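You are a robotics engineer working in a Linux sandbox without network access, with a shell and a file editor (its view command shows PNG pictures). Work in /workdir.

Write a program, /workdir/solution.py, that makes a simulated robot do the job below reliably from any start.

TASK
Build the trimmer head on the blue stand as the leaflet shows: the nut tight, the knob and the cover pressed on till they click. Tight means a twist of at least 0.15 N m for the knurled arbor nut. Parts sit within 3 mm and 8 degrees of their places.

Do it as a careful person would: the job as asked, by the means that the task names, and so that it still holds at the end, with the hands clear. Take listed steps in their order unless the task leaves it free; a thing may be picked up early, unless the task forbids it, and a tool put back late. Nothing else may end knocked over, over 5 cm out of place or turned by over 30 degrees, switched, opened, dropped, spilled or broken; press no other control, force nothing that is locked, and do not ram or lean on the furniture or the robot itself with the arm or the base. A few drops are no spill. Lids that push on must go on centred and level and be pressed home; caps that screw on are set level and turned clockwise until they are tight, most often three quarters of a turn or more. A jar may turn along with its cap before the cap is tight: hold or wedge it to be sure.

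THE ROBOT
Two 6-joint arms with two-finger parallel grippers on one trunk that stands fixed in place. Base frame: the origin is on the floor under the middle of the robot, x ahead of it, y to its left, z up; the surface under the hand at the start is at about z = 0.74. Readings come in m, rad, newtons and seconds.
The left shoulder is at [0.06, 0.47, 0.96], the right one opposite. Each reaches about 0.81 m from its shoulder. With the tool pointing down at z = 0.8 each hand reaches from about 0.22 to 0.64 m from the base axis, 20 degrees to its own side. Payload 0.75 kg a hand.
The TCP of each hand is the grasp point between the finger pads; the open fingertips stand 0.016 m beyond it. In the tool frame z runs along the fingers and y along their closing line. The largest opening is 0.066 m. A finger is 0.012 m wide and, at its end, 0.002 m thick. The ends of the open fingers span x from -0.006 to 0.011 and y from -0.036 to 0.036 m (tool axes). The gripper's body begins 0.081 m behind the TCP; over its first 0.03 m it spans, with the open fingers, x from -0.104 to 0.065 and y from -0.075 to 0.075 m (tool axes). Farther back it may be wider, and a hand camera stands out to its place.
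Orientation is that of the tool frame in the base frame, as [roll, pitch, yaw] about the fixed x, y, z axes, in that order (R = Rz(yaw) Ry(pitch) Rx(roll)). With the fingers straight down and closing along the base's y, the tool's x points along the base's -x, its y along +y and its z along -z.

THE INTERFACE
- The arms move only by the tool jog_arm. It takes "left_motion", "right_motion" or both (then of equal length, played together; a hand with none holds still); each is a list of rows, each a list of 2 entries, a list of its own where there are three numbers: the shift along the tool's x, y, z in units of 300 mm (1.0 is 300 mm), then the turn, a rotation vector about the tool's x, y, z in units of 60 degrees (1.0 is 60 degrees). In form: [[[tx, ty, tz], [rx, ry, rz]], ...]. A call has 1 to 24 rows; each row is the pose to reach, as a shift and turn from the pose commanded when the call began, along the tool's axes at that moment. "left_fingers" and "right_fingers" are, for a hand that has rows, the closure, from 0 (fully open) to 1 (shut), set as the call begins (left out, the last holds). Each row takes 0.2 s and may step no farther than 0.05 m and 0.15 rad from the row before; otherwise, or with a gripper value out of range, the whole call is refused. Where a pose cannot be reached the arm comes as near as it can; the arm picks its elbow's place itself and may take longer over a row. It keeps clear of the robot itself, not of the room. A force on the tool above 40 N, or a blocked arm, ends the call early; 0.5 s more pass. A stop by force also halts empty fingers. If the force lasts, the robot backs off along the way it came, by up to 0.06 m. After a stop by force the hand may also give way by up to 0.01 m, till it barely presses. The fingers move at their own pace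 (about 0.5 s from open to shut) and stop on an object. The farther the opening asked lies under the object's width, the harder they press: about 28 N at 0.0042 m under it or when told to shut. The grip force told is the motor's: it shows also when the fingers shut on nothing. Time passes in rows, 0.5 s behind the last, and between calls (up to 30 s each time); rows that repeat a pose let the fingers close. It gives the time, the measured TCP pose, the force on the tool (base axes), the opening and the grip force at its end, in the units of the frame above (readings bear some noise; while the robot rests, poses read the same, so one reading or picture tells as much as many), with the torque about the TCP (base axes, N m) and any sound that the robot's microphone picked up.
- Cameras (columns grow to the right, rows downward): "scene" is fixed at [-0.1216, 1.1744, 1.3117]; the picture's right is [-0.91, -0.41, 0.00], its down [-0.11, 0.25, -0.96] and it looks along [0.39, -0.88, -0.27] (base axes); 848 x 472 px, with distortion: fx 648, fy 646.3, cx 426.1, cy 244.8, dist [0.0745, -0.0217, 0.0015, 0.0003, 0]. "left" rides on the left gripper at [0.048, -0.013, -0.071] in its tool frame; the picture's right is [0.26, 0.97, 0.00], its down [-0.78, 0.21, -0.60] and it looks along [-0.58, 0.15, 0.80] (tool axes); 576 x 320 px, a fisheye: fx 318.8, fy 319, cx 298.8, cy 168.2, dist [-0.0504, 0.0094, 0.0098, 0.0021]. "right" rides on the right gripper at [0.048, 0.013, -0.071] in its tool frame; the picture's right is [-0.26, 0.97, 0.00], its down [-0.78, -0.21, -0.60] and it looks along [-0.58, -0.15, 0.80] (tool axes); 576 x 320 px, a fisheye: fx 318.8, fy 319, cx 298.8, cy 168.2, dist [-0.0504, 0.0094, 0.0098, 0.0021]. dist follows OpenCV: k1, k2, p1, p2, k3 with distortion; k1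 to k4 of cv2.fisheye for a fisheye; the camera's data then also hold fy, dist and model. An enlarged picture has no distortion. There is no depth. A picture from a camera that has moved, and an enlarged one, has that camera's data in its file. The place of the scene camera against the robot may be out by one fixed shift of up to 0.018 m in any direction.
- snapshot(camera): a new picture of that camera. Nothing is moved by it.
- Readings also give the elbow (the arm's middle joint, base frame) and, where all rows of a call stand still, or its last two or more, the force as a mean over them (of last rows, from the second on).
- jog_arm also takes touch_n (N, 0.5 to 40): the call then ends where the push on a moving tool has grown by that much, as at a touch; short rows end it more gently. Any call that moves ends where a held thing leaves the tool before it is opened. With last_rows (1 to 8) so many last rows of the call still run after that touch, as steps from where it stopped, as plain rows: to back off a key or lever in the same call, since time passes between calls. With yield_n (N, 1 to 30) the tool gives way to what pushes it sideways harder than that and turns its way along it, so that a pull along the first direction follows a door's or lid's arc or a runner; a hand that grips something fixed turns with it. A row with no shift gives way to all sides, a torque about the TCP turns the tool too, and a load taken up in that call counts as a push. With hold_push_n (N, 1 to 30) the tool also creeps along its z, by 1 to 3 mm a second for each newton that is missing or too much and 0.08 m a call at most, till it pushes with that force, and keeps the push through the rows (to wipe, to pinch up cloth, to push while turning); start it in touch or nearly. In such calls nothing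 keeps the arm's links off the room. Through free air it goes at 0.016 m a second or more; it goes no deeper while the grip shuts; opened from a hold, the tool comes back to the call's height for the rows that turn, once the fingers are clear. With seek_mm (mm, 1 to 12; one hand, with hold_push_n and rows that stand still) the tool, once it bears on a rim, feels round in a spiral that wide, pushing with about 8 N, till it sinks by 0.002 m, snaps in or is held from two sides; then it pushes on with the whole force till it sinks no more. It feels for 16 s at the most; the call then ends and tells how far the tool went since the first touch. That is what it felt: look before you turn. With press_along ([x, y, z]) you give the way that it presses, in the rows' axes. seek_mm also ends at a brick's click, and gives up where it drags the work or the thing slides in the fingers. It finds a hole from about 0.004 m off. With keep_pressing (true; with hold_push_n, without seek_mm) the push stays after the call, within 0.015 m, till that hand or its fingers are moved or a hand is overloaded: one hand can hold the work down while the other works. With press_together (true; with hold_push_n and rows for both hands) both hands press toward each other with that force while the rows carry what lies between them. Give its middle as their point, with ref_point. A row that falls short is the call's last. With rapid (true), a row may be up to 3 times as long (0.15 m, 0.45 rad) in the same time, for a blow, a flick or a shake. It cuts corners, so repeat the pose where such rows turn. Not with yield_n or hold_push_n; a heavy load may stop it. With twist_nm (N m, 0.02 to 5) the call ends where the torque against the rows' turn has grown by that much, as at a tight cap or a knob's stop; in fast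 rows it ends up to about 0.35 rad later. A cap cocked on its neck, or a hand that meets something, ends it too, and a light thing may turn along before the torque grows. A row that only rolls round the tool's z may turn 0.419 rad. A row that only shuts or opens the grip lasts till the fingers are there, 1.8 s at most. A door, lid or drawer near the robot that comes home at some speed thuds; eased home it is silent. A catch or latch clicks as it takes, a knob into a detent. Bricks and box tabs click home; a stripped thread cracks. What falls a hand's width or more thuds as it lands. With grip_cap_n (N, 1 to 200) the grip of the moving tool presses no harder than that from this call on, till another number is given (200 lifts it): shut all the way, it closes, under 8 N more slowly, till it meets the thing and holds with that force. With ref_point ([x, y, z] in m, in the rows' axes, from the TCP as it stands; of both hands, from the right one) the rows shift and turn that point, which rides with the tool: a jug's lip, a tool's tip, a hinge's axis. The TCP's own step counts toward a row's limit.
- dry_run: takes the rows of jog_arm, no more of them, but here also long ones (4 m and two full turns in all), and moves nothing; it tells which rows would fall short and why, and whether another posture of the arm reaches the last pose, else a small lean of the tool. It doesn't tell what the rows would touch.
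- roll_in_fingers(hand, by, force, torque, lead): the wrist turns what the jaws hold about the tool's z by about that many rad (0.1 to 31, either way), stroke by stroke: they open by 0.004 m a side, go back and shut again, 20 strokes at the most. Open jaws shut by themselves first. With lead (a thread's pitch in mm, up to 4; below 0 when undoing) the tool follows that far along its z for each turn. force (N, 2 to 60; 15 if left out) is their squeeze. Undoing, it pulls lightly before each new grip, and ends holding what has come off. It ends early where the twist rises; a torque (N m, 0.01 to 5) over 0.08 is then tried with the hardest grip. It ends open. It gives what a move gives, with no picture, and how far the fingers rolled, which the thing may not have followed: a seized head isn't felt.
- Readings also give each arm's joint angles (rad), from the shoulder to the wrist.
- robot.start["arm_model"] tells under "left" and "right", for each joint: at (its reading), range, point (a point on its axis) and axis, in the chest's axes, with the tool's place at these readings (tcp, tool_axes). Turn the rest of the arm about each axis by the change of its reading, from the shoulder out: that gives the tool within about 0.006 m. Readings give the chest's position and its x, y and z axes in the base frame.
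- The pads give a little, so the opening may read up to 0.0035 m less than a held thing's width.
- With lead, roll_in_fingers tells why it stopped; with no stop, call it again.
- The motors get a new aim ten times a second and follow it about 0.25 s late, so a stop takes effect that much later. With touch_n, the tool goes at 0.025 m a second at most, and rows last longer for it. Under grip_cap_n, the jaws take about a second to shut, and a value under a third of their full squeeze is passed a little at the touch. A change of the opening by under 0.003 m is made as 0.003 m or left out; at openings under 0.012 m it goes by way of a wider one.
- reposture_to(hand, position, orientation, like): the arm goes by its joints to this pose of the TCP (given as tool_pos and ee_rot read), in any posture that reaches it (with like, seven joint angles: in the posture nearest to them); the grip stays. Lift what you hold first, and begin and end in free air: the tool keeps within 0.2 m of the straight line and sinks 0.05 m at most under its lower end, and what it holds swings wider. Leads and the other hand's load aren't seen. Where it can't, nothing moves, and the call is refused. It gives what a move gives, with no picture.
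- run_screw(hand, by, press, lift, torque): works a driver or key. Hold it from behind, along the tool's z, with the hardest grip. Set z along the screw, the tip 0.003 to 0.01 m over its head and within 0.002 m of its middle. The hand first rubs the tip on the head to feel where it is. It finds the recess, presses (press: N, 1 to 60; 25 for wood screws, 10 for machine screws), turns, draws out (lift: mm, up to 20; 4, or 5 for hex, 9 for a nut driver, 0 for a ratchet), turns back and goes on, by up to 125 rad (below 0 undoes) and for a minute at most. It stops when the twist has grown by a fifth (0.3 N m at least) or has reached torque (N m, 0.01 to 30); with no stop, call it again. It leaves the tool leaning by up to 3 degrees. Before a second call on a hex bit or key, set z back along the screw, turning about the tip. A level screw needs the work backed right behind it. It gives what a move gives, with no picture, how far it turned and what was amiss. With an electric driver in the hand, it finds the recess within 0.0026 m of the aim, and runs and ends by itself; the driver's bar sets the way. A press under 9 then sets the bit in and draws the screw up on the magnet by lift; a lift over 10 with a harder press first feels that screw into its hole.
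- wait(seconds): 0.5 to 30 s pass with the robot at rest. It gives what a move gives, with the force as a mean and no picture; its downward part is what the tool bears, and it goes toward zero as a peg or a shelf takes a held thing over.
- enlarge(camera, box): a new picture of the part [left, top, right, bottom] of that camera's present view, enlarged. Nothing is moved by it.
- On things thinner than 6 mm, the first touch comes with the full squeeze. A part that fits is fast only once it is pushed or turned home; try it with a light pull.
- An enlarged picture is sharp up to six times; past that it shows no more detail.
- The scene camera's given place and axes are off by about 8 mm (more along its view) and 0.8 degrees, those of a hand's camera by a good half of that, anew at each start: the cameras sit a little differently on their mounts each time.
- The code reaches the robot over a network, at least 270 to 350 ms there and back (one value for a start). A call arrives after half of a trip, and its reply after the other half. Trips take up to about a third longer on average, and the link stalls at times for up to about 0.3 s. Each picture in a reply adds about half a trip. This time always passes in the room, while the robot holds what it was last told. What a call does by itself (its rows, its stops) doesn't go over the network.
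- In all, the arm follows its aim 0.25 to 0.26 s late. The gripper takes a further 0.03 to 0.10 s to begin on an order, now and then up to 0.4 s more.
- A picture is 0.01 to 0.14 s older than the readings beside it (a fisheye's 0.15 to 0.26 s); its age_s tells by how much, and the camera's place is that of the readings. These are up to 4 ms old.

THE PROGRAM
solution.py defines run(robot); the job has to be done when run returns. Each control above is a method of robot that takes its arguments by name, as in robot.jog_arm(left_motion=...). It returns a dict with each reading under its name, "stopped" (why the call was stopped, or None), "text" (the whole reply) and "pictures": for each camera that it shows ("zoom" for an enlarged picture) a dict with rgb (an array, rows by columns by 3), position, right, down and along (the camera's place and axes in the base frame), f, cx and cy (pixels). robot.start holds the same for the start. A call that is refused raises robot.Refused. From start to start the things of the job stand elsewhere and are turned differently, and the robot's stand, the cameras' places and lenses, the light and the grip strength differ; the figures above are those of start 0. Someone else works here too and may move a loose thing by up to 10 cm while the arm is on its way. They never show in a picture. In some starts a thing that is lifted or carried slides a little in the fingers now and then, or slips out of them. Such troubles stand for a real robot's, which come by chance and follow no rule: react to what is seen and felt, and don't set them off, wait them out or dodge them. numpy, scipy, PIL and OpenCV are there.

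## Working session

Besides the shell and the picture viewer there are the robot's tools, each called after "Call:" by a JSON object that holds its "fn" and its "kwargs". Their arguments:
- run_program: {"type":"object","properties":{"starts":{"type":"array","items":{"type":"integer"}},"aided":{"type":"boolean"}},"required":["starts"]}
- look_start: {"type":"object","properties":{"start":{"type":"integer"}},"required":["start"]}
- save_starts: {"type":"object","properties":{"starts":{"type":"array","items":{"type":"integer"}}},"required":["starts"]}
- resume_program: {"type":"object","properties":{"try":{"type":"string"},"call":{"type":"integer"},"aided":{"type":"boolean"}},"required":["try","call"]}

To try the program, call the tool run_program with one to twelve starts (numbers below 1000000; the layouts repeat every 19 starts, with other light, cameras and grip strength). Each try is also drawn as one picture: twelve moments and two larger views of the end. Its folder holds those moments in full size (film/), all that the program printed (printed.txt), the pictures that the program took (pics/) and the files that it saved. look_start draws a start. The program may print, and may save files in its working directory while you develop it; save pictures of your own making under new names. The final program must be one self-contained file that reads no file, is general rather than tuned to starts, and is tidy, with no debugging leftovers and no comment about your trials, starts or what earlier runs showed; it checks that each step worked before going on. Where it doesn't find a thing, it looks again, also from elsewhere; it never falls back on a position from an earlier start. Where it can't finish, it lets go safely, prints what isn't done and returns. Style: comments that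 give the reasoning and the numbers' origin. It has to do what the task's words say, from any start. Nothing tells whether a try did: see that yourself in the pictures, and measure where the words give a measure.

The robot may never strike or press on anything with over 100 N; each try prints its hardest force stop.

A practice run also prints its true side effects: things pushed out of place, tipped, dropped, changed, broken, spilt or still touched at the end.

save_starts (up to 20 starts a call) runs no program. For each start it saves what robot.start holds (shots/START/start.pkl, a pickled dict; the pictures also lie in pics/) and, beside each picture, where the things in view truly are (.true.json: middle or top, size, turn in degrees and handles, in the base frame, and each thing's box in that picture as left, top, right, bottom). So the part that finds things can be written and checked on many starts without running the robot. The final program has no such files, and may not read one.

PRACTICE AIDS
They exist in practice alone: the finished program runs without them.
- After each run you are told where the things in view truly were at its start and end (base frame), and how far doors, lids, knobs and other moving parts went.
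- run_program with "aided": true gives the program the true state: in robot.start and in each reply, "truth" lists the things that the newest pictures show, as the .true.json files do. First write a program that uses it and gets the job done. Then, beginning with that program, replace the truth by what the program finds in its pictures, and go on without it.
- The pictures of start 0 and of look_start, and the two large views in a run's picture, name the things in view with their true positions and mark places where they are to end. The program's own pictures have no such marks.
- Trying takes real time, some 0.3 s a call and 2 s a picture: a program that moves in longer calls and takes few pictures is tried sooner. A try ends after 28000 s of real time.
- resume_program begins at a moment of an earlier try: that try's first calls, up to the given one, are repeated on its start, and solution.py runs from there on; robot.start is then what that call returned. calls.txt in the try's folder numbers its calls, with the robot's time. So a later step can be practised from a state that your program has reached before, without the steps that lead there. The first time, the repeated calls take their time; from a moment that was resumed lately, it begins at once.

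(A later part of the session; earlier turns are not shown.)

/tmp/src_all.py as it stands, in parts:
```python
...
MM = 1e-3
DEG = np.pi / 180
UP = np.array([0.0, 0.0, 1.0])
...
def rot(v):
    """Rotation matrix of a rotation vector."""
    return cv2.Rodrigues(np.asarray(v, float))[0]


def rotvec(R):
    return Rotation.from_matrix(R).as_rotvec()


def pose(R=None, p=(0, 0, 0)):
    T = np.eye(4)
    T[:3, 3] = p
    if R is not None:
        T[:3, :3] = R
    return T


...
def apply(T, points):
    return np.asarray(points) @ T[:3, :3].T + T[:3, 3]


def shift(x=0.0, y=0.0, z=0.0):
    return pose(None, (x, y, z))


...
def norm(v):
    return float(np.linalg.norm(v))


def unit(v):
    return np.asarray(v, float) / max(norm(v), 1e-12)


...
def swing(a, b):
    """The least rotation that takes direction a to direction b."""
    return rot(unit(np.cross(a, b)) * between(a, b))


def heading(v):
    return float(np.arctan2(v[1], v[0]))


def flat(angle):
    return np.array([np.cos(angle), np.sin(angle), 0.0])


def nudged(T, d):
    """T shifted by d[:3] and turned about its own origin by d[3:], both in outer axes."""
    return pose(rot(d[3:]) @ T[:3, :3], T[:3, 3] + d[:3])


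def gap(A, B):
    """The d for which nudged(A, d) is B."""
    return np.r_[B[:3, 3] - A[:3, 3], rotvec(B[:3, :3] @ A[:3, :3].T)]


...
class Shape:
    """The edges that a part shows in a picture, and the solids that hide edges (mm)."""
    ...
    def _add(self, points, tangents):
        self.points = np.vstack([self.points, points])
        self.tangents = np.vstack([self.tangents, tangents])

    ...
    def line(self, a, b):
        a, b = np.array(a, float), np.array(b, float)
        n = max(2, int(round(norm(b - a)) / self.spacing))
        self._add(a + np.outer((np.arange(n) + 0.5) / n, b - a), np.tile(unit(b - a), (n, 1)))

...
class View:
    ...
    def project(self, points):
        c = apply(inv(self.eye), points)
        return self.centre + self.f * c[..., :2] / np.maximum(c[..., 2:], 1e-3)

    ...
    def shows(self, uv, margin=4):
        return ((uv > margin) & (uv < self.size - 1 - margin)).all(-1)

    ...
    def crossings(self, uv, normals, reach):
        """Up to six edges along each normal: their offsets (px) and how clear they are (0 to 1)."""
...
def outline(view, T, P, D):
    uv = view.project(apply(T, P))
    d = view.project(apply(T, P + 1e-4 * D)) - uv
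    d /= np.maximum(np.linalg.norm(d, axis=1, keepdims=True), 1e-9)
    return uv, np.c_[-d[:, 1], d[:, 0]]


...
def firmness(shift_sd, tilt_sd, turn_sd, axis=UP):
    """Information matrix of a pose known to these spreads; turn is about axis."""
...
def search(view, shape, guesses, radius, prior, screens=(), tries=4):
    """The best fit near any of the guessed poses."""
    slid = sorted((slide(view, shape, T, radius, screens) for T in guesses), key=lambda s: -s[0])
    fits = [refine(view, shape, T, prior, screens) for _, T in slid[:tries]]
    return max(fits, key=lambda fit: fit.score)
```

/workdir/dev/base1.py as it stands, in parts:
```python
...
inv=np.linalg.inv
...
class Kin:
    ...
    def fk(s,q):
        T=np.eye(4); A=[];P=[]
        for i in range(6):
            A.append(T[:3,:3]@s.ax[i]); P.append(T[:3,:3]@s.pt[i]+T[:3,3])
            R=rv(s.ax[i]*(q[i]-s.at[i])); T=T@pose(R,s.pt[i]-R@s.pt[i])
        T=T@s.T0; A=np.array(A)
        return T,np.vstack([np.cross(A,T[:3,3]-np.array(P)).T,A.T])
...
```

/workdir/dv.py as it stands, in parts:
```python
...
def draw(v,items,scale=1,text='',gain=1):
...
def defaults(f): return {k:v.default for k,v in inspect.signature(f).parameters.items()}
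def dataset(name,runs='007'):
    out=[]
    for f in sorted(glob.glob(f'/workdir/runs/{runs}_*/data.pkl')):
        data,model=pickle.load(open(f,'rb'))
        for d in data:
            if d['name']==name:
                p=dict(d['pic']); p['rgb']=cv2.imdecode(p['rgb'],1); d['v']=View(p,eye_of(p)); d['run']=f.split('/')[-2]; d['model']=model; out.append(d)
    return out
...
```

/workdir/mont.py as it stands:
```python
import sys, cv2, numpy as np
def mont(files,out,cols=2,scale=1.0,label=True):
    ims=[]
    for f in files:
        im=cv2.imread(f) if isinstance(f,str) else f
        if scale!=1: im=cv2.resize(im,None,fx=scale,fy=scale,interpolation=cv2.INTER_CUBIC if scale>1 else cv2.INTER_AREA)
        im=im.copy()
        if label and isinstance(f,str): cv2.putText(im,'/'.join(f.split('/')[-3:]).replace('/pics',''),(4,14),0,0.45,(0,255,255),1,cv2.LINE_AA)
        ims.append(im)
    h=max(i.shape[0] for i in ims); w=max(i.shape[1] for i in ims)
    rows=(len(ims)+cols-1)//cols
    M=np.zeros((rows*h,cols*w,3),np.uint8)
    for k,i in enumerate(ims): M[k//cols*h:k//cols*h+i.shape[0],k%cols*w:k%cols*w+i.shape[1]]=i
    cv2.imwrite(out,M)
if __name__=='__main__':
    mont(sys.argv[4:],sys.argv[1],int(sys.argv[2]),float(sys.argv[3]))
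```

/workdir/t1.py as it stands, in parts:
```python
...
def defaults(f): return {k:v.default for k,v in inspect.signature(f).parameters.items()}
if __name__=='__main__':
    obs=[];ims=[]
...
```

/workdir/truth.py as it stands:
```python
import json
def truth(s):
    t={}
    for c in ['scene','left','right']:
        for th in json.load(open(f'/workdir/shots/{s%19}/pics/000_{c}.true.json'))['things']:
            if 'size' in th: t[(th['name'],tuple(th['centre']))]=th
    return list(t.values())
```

```bash
cd /workdir; cat > t7.py <<'E'
from dv import *
from scipy.optimize import least_squares
MOUNT={'left':pose(rot([-0.5438,-0.419,1.2641]),[.0492,-.0123,-.0714]),'right':pose(rot([-0.4477,-0.5827,1.7595]),[.0467,.0123,-.0718])}
def fingers(w,dy=0,zt=16,xt=5,xf=-13,xn=17.5,xa=3.5,za=-5,xcf=-6,xcn=12,yt=1.5,yo=15,xo=17.5,sl=0):
    s=Shape('fingers',1.0,1)
    for k in(1,-1):
        Y=lambda z,o=0:k*(w/2+dy+o+sl*(16-z)/50)
        s.spacing=.6; s.line((xt,Y(16),zt),(-xt,Y(16),zt)); s.spacing=1.2
        for a,b,L in (((-xt,0,zt),(xf,0,-35),45),((xt,0,zt),(xn,0,-30),40),((xa,0,za),(xcf,0,-35),25),((xa,0,za),(xcn,0,-30),22),((xt,yt,zt),(xo,yo,-30),40)):
            a=np.array([a[0],Y(a[2],a[1]),a[2]]);b=np.array([b[0],Y(b[2],b[1]),b[2]]);n=int(L/1.3)
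            s._add(a+np.outer((np.arange(n)+.5)/n,b-a),np.tile(unit(b-a),(n,1)))
    return s
if __name__=='__main__':
  D=[d for d in dataset('fingers') if d['w']>.03 and d['v'].f>400]
  par=defaults(fingers); par.pop('w'); keys=sorted({(d['run'],d['arm']) for d in D}); P={}
  for d in D: d['v'].eye=MOUNT[d['arm']]
  for k in keys:
    d=[d for d in D if (d['run'],d['arm'])==k][0]
    f=search(d['v'],fingers(65.9,**par),[shift(z=z) for z in np.arange(-.009,.01,.003)],.012,firmness(.005,.01,.01)); P[k]=f.T; print(k,f.score)
  free=[k for k in par if k!='zt']; m=len(free)
  for reach in (25,18,12,8,5,4,3,3):
    data=[]
    for d in D:
        k=(d['run'],d['arm']); v=d['v']; s=fingers(d['w']*1e3,**par); uv,n=outline(v,P[k],s.points*MM,s.tangents); ok=v.shows(uv)
        o,c=v.crossings(uv[ok],n[ok],reach); like=c*np.exp(-.5*(o/(reach/2))**2); j=like.argmax(1); r=np.arange(len(j))
        dP=[(fingers(d['w']*1e3,**dict(par,**{f:par[f]+1e-4})).points-s.points)[ok]/1e-4 for f in free]
        data.append((v,k,s.points[ok],np.array(dP),uv[ok]+n[ok]*o[r,j][:,None],n[ok],np.sqrt(like[r,j])))
    def res(x):
        out=[x[:m]*.5]
        for v,k,Q,dP,tg,n,w in data:
            i=keys.index(k); T=nudged(P[k],x[m+6*i:m+6*i+6]*1e-3)
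            out.append(((v.project(apply(T,(Q+np.tensordot(x[:m],dP,1))*MM))-tg)*n).sum(1)*w)
        for i,k in enumerate(keys): out.append(gap(np.eye(4),nudged(P[k],x[m+6*i:m+6*i+6]*1e-3))/[.005,.005,.005,.005,.005,.005])
        return np.concatenate(out)
    s=least_squares(res,np.zeros(m+6*len(keys)),loss='soft_l1',f_scale=max(.7,reach/6))
    for f,x in zip(free,s.x): par[f]+=x
    for i,k in enumerate(keys): P[k]=nudged(P[k],s.x[m+6*i:m+6*i+6]*1e-3)
  print({k:round(float(v),2) for k,v in par.items()})
  for k in keys: print(k,gap(np.eye(4),P[k])*1e3)
  mont([draw(d['v'],[(fingers(d['w']*1e3,**par),P[(d['run'],d['arm'])])],gain=2) for d in D[0:24:4]],'v/a.png',3,.8)
E
python3 t7.py
```

```text
('007_start0', 'left') 0.6921429132119964
('007_start0', 'right') 0.6089137279346126
('007_start11', 'left') 0.6991955045284958
('007_start11', 'right') 0.6903059668488113
('007_start18', 'left') 0.7104393610528366
('007_start18', 'right') 0.7272098009068857
{'dy': -0.02, 'zt': 16.0, 'xt': 5.05, 'xf': -24.45, 'xn': 12.74, 'xa': -1.6, 'za': -1.69, 'xcf': -14.34, 'xcn': 3.17, 'yt': 1.59, 'yo': 16.79, 'xo': 13.06, 'sl': 4.91}
('007_start0', 'left') [  3.1802  -1.8734   3.0854   4.0781 -35.1232   5.8759]
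('007_start0', 'right') [ -0.4359  -4.3722   6.5484   5.6534 -28.7519   0.8321]
('007_start11', 'left') [ -1.6308   0.9912  -4.3379  -5.3495 -34.3515  -0.9929]
('007_start11', 'right') [  4.9822   3.1992  -0.9262  -0.349  -31.0168  -0.6266]
('007_start18', 'left') [  4.3249  -0.0526  -8.9623   0.7202 -28.3771  -8.7172]
('007_start18', 'right') [ -2.8461   5.2552  -1.2941  -5.8924 -25.7768   4.6353]
```

View /workdir/v/a.png

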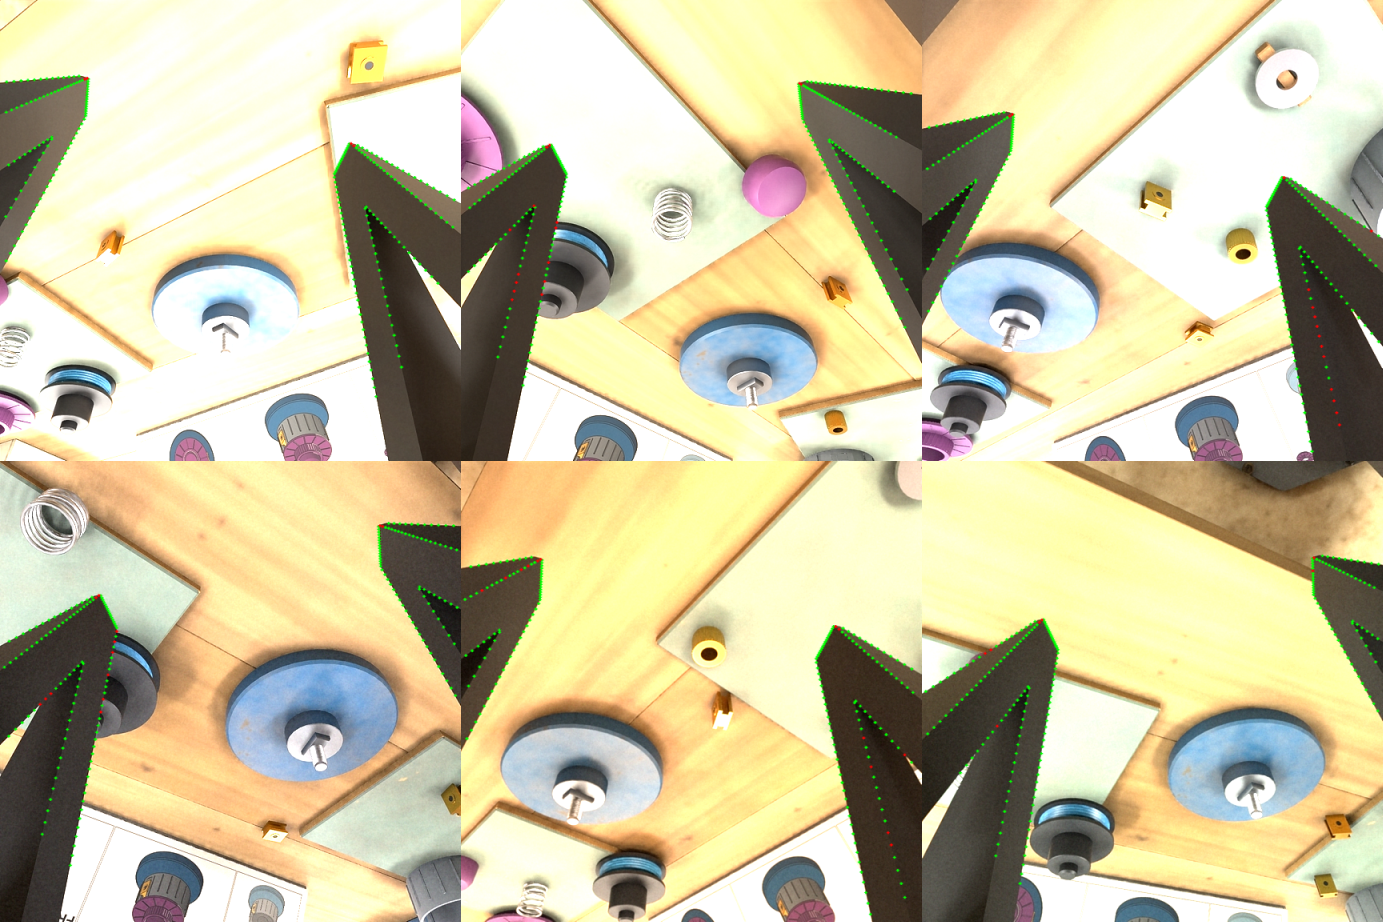

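```bash
cd /workdir; python3 - <<'E'
s=open('t7.py').read()
s=s.replace("xo=17.5,sl=0):","xo=17.5,sl=0,zs=0):").replace("s.line((xt,Y(16),zt),(-xt,Y(16),zt))","s.line((xt,Y(16),zt+zs),(-xt,Y(16),zt-zs))").replace("(((-xt,0,zt),(xf","(((-xt,0,zt-zs),(xf").replace("((xt,0,zt),(xn","((xt,0,zt+zs),(xn").replace("((xt,yt,zt),","((xt,yt,zt+zs),")
s=s.replace("out=[x[:m]*.5]","out=[x[:m]*.5,np.mean([gap(np.eye(4),nudged(P[k],x[m+6*i:m+6*i+6]*1e-3))[3:] for i,k in enumerate(keys)],0)*3e3]")
s=s.replace("  for k in keys: print(k,gap","  pickle.dump((par,P),open('fing.pkl','wb'))\n  for k in keys: print(k,gap")
open('t7.py','w').write(s)
E
python3 t7.py | tail -7
cat > t8.py <<'E'
from dv import *
from scipy.optimize import least_squares
from t7 import MOUNT
g={}; exec(open('dev/base1.py').read(),g); Kin=g['Kin']
O=pickle.load(open('standobs.pkl','rb')); par,PF=pickle.load(open('fing.pkl','rb'))
for run in sorted({o['run'] for o in O}):
  for arm in('left','right'):
    S=[o for o in O if o['run']==run and o['arm']==arm]; k=Kin({'arm_model':S[0]['model']},arm); M0=MOUNT[arm]
    t=S[0]['truth']; S0=pose(rot(UP*t['yaw']*DEG),[*t['centre'][:2],.74])
    for mode in('scale+z','z','scale'):
        def res(x,raw=False):
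            out=[]
            for o in S:
                C=o['C'].copy(); C[:3,3]*=1+x[18]
                out.append(gap(nudged(S0,x[12:18]),k.fk(o['q']+x[:6])[0]@nudged(M0,x[6:12])@C))
            out=np.array(out)
            if raw: return out
            return np.r_[(out/[3e-4,3e-4,3e-4,2e-3,2e-3,2e-2]).ravel(),x[:6]/.03,x[6:9]/.01,x[9:12]/.007,x[12:18]/[4e-4,4e-4,.02 if 'z' in mode else 1e-4,1e-4,1e-4,.005],x[18]/(.03 if 'scale' in mode else 1e-5)]
        s=least_squares(res,np.zeros(19)); r=res(s.x,True); x=s.x*1e3; sd=np.sqrt(np.diag(np.linalg.inv(s.jac.T@s.jac)))*1e3
        tip=nudged(M0,s.x[6:12])@inv(M0)@PF[(run,arm)]
        with np.printoptions(precision=1): print(run[4:],arm,mode,'res',r.std(0)*1e3,'scale %.1f±%.1f z %.1f±%.1f'%(x[18],sd[18],x[14],sd[14]),'tip',apply(tip,[0,0,.016])*1e3,rotvec(tip[:3,:3])*1e3)
E
python3 t8.py
```

```text
{'dy': -0.01, 'zt': 16.0, 'xt': 5.05, 'xf': -22.65, 'xn': 14.25, 'xa': -1.08, 'za': -1.78, 'xcf': -12.61, 'xcn': 4.62, 'yt': 1.65, 'yo': 16.95, 'xo': 14.53, 'sl': 4.84, 'zs': -0.03}
('007_start0', 'left') [ 2.7141 -1.8801  3.1136  3.6333 -4.5416  5.7374]
('007_start0', 'right') [-0.9079 -4.3683  6.592   6.3194  1.5207  1.2885]
('007_start11', 'left') [-2.099   0.9841 -4.3013 -5.814  -4.0534 -1.477 ]
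('007_start11', 'right') [ 4.5155  3.2043 -0.9008  0.0959 -0.4747 -0.4153]
('007_start18', 'left') [ 3.8566 -0.0556 -8.9281  0.3395  1.7638 -9.0468]
('007_start18', 'right') [-3.3121  5.2565 -1.2567 -5.6132  4.4295  4.6295]
start0 left scale+z res [0.4 0.3 0.4 2.2 1.8 8.3] scale 20.1±5.3 z 1.6±1.1 tip [ 3.8 -0.1 15.9] [-2.   2.   5.4]
start0 left z res [0.4 0.4 0.4 2.2 1.8 8.2] scale 0.0±0.0 z 2.2±1.1 tip [ 2.2  0.5 19.5] [-2.   2.1  5.4]
start0 left scale res [0.4 0.4 0.4 2.3 1.8 8.5] scale 21.2±5.2 z 0.0±0.1 tip [ 4.  -0.1 16.2] [-2.   1.8  5.4]
start0 right scale+z res [ 0.5  0.2  0.3  2.1  1.2 12.7] scale 7.4±8.0 z -1.1±1.3 tip [ 2.5 -0.7 18. ] [0.2 3.  0.5]
start0 right z res [ 0.5  0.2  0.3  2.1  1.2 12.7] scale 0.0±0.0 z -1.1±1.3 tip [ 1.8 -0.9 19.3] [0.3 3.  0.5]
start0 right scale res [ 0.5  0.2  0.3  2.2  1.2 12.9] scale 7.8±8.0 z -0.0±0.1 tip [ 2.4 -0.7 17.6] [0.1 3.2 0.5]
start11 left scale+z res [ 0.4  0.2  0.3  2.4  2.  16.3] scale 9.4±6.0 z -0.6±1.0 tip [ 2.7  0.5 18.4] [-4.9 -0.4 -0.1]
start11 left z res [ 0.4  0.2  0.3  2.4  2.  16.3] scale 0.0±0.0 z -0.8±1.0 tip [ 1.9  0.7 20.1] [-4.9 -0.5 -0.1]
start11 left scale res [ 0.4  0.2  0.3  2.4  2.  16.2] scale 9.9±5.9 z -0.0±0.1 tip [ 2.7  0.4 18.1] [-4.9 -0.3 -0.1]
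start11 right scale+z res [0.2 0.2 0.2 1.7 1.4 4.7] scale 9.9±8.4 z 1.6±1.5 tip [ 2.8 -0.3 17.3] [ 2.6  3.6 -2.6]
start11 right z res [0.2 0.2 0.2 1.7 1.3 4.7] scale 0.0±0.0 z 1.8±1.5 tip [ 2.  -0.5 19. ] [ 2.5  3.5 -2.6]
start11 right scale res [0.2 0.2 0.2 1.8 1.5 4.6] scale 10.6±8.4 z 0.0±0.1 tip [ 2.9 -0.2 17.7] [ 2.6  3.4 -2.6]
start18 left scale+z res [ 0.3  0.2  0.1  1.9  1.7 15.2] scale 5.0±4.8 z -1.1±1.0 tip [ 2.3  0.6 18.6] [ -3.4   1.6 -10.7]
start18 left z res [ 0.3  0.2  0.1  1.9  1.7 15.2] scale 0.0±0.0 z -1.0±1.0 tip [ 1.9  0.7 19.4] [ -3.4   1.6 -10.7]
start18 left scale res [ 0.3  0.2  0.1  1.8  1.7 15.1] scale 4.6±4.8 z -0.0±0.1 tip [ 2.2  0.6 18.4] [ -3.5   1.7 -10.7]
start18 right scale+z res [ 0.2  0.2  0.2  1.8  1.5 10.3] scale 10.8±7.9 z -1.6±1.1 tip [ 2.6 -0.  17.7] [3.9 2.2 5.5]
start18 right z res [ 0.2  0.2  0.2  1.8  1.5 10.2] scale 0.0±0.0 z -1.8±1.1 tip [ 1.7 -0.3 19.6] [3.8 2.2 5.5]
start18 right scale res [ 0.2  0.2  0.2  1.6  1.6 10.5] scale 12.4±7.8 z -0.0±0.1 tip [ 2.7  0.  16.9] [4.  2.5 5.5]
```

```bash
cd /workdir
cat > src/30_arm.py <<'E'

# ------------------------------------------------------------------------------ arms

# Where the hand cameras are said to sit on their tools (the mean of their given poses).
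MOUNTS = {"left": pose(rot([-0.5438, -0.4190, 1.2641]), [0.0492, -0.0123, -0.0714]),
          "right": pose(rot([-0.4477, -0.5827, 1.7595]), [0.0467, 0.0123, -0.0718])}
# The middle between the fingertips' ends, in the tool frame. All hand poses below are of this point.
TIP = shift(0.0027, 0.0, 0.0174)
OPEN = 0.066
# Upper arm and forearm add up to 0.606 m; the rest is room for the friction offsets.
STRETCH = 0.592
WRIST_TO_TIP = 0.217
JOINTS = [0, 1, 3, 4, 5, 6]     # the model's third joint is a dummy


def hand_down(facing, lean=0.0):
    """Fingers down, the camera looking toward heading facing, the tips leaning that way."""
    return rot(UP * facing) @ rot([0, -lean, 0]) @ np.diag([-1.0, 1.0, -1.0])


class Arm:
    """One arm, steered by its joints.

    Each joint is a spring to its aim with dry friction: it stands still until the aim leads
    by some milliradians. The class keeps track of the aim and adds that lead to it."""

    def __init__(self, robot, side):
        self.robot, self.side = robot, side
        model, chest = robot.start["arm_model"][side], np.array(robot.start["chest position"])
        self.home = np.array(model["at"])[JOINTS]
        self.limits = np.array(model["range"])[JOINTS]
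        self.pivots = np.array(model["point"])[JOINTS] + chest
        self.axes = np.array([unit(a) for a in np.array(model["axis"])[JOINTS]])
        self.home_pose = pose(Rotation.from_matrix(np.array(model["tool_axes"]).T).as_matrix(),
                              np.array(model["tcp"]) + chest)
        self.shoulder = self.pivots[1]
        self.offsets = np.zeros(6)      # true joint angles less the read ones
        self.mount = MOUNTS[side]
        self.fingertips = TIP
        self.bias = np.zeros(6)         # the middle of each joint's dead band
        self.read(robot.start)
        self.aim = self.q.copy()

    # --- kinematics

    def tool(self, q):
        """The tool's pose at these joint angles, and its Jacobian."""
        T, axes, pivots = np.eye(4), [], []
        for axis, pivot, angle in zip(self.axes, self.pivots, q - self.home):
            axes.append(T[:3, :3] @ axis)
            pivots.append(apply(T, pivot))
            R = rot(axis * angle)
            T = T @ pose(R, pivot - R @ pivot)
        T = T @ self.home_pose
        return T, np.vstack([np.cross(axes, T[:3, 3] - np.array(pivots)).T, np.array(axes).T])

    def solve(self, T, q):
        """Joint angles near q that give the tool pose T, or None."""
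        q = np.array(q, float)
        for _ in range(60):
            now, J = self.tool(q)
            miss = gap(now, T)
            if np.abs(miss).max() < 1e-6:
                return q
            step = np.linalg.solve(J.T @ J + 1e-7 * np.eye(6), J.T @ miss)
            q += step * min(1, 0.3 / np.abs(step).max())
        return None

    def bearing(self, point):
        return heading(np.asarray(point) - self.shoulder)

    def stretch(self, T):
        """How far the wrist is from the shoulder with the fingertips at T."""
        return norm(T[:3, 3] - WRIST_TO_TIP * T[:3, 2] - self.shoulder)

    def twist(self, T):
        """How far the camera's side of the hand is turned from facing the shoulder."""
        natural = swing(-UP, T[:3, 2]) @ flat(self.bearing(T[:3, 3] - WRIST_TO_TIP * T[:3, 2]))
        return float(np.arctan2(np.cross(natural, -T[:3, 0]) @ -T[:3, 2], natural @ -T[:3, 0]))

    def angles(self, T):
        """The joint readings that truly put the fingertips at T, or None if out of reach."""
        if self.stretch(T) > STRETCH + 0.008:
            return None
        hand = 1.0 if self.side == "right" else -1.0    # the arms mirror each other
        wrist = T[:3, 3] - WRIST_TO_TIP * T[:3, 2]
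        seed = np.array([hand * self.bearing(wrist), 0.3, 1.6, 0.0, 1.2, -hand * self.twist(T)])
        q = self.solve(T @ inv(self.fingertips), seed)
        if q is None:
            return None
        q = q - self.offsets
        inside = (q > self.limits[:, 0] + 0.06).all() and (q < self.limits[:, 1] - 0.06).all()
        return q if inside and q[4] > 0.12 else None

    def tips(self, q=None):
        return self.tool((self.q if q is None else q) + self.offsets)[0] @ self.fingertips

    def eye(self, q=None):
        return self.tool((self.q if q is None else q) + self.offsets)[0] @ self.mount

    # --- readings and commands

    def read(self, reply):
        name = self.side + "_"
        T = pose(Rotation.from_euler("xyz", reply[name + "ee_rot"]).as_matrix(), reply[name + "tool_pos"])
        # The tool's pose is read ten times finer than the joint angles are.
        coarse = np.array(reply[name + "joint angles"])[JOINTS]
        fine = self.solve(T, coarse)
        self.q = coarse if fine is None or np.abs(fine - coarse).max() > 0.03 else fine
        self.force = np.array(reply[name + "contact_force"])
        self.moment = np.array(reply[name + "moment"])
        self.width = reply[name + "gripper_width"]
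        self.reply = reply

    def play(self, aims, **options):
        """Sends joint aims, one a row."""
        base, rows = inv(self.tool(self.aim)[0]), []
        for q in aims:
            D = base @ self.tool(q)[0]
            rows.append([list(D[:3, 3] / 0.3), list(rotvec(D[:3, :3]) / (np.pi / 3))])
        reply = self.robot.jog_arm(**{self.side + "_motion": rows}, **options)
        self.aim = np.array(aims[-1])
        self.read(reply)
        return reply

E
cat > build.sh <<'E'
#!/bin/bash
# build.sh [dev main] : concatenates the sources into solution.py
cd /workdir; cat src/*.py "$@" > solution.py; python3 -c "import ast;ast.parse(open('solution.py').read())"
E
chmod +x build.sh
cat > dev/e1.py <<'E'
import pickle
np.set_printoptions(precision=1,suppress=True,linewidth=200)
def run(robot):
    log=[]
    for side in('left','right'):
        A=Arm(robot,side); sg=1 if side=='left' else -1
        def rec(tag):
            log.append(dict(side=side,tag=tag,q=A.q,aim=A.aim,F=A.force,M=A.moment,t=A.reply['time_s'],qr=np.array(A.reply[side+'_joint angles'])[JOINTS],J=A.tool(A.q)[1]))
        for p in ([.3,.25*sg,.9],[.42,.2*sg,.86],[.42,.02*sg,.86],[.24,.33*sg,.86]):
            q=A.angles(pose(hand_down(A.bearing(p)),p)); T=A.tool(q)[0]
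            r=robot.reposture_to(hand=side,position=list(T[:3,3]),orientation=list(Rotation.from_matrix(T[:3,:3]).as_euler('xyz')),like=list(np.insert(q,2,0)))
            A.read(r); A.aim=q; rec('rep'); print(r['time_s'],(q-A.q)*1e3,r['text'][-200:] if p[0]==.3 else '')
            rng=np.random.default_rng(1)
            for k in range(36):
                A.play([q+(A.aim-q)*.3+rng.choice([-1,1],6)*rng.uniform(.3,1,6)*[.02,.035,.03,.02,.025,.03]]+[]); rec('step')
                if k%6==0: A.play([A.aim]*3); rec('hold')
        p=[.25,.35*sg,1.0]; q=A.angles(pose(hand_down(A.bearing(p)),p)); A.play([A.aim+(q-A.aim)*k/12 for k in range(1,13)])
    pickle.dump(log,open('log.pkl','wb'))
E
./build.sh dev/e1.py
```

```text
(no output)
```

Call:
{"fn": "run_program", "kwargs": {"starts": [15]}}

```text
start 15: the program ran to its end; ended at 393 s after 346 calls; force stops 0; side effects: none; picture: runs/008_start15/film.png
truly, at the start (base frame, m): arbor stand middle [0.344, 0.032, 0.766], turned -180.0 degrees; head housing middle [0.466, 0.337, 0.77], turned 32.0 degrees; line eyelet middle [0.479, 0.2, 0.759], turned -170.0 degrees; line eyelet middle [0.366, 0.178, 0.75], turned -73.0 degrees; clamp washer middle [0.343, 0.358, 0.758], turned -90.0 degrees; bump spring middle [0.314, -0.071, 0.763], turned -177.0 degrees; wound line spool middle [0.484, -0.083, 0.774], turned 59.0 degrees; knurled arbor nut middle [0.331, 0.135, 0.748], turned 81.0 degrees; bump knob middle [0.311, -0.263, 0.76], turned -92.0 degrees; head cover middle [0.431, -0.215, 0.761], turned -90.0 degrees; housing board middle [0.401, 0.298, 0.748], turned -90.0 degrees; spool board middle [0.397, -0.162, 0.744], turned -90.0 degrees; trimmer head leaflet middle [0.702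, 0.078, 0.873], turned -82.0 degrees
truly, at the end (base frame, m): arbor stand middle [0.344, 0.032, 0.766], turned -180.0 degrees; head housing middle [0.466, 0.337, 0.77], turned 32.0 degrees; line eyelet middle [0.479, 0.2, 0.759], turned -170.0 degrees; line eyelet middle [0.366, 0.178, 0.75], turned -73.0 degrees; clamp washer middle [0.343, 0.358, 0.758], turned -90.0 degrees; bump spring middle [0.314, -0.071, 0.763], turned -177.0 degrees; wound line spool middle [0.484, -0.083, 0.774], turned 59.0 degrees; knurled arbor nut middle [0.331, 0.135, 0.748], turned 81.0 degrees; bump knob middle [0.311, -0.263, 0.76], turned -92.0 degrees; head cover middle [0.431, -0.215, 0.761], turned -90.0 degrees; housing board middle [0.401, 0.298, 0.748], turned -90.0 degrees; spool board middle [0.397, -0.162, 0.744], turned -90.0 degrees
1.6 [ -6.3 -22.6  -1.2   0.2  -0.2  -8.4]  angles: [1.063, 0.353, 0.0, 1.03, 0.007, 1.785, 1.056]
right_elbow: [0.1371, -0.3312, 1.221]
chest position: [-0.0001, -0.0001, 0.9601]
chest axes: [[1.0, 0.0, 0.0], [0.0, 1.0, 0.0], [0.0, 0.0, 1.0]]
49.1 [ -6.4  -6.6 -14.3   0.6  -2.1  -4.3] 
97.1 [  3.3  -9.3 -19.   -1.7   0.3  -3.9] 
147.1 [ -4.5 -15.8   0.6  -2.   -2.8   2. ] 
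198.5 [ -7.5 -25.7   3.9   1.5  -6.2 -10.6] ngles: [0.749, 0.04, 0.0, 2.044, -0.002, 1.086, 0.009]
right_elbow: [0.1121, -0.4209, 1.2571]
chest position: [-0.0001, -0.0001, 0.9601]
chest axes: [[1.0, 0.0, 0.0], [0.0, 1.0, 0.0], [0.0, 0.0, 1.0]]
245.9 [ -3.8  -3.2 -24.6  -0.6   6.8  -6.5] 
294.0 [  2.   -8.7 -19.4  -0.6   2.1  -5.5] 
343.6 [ -7.6 -13.6   0.2   2.1  -2.5   0.6]
```

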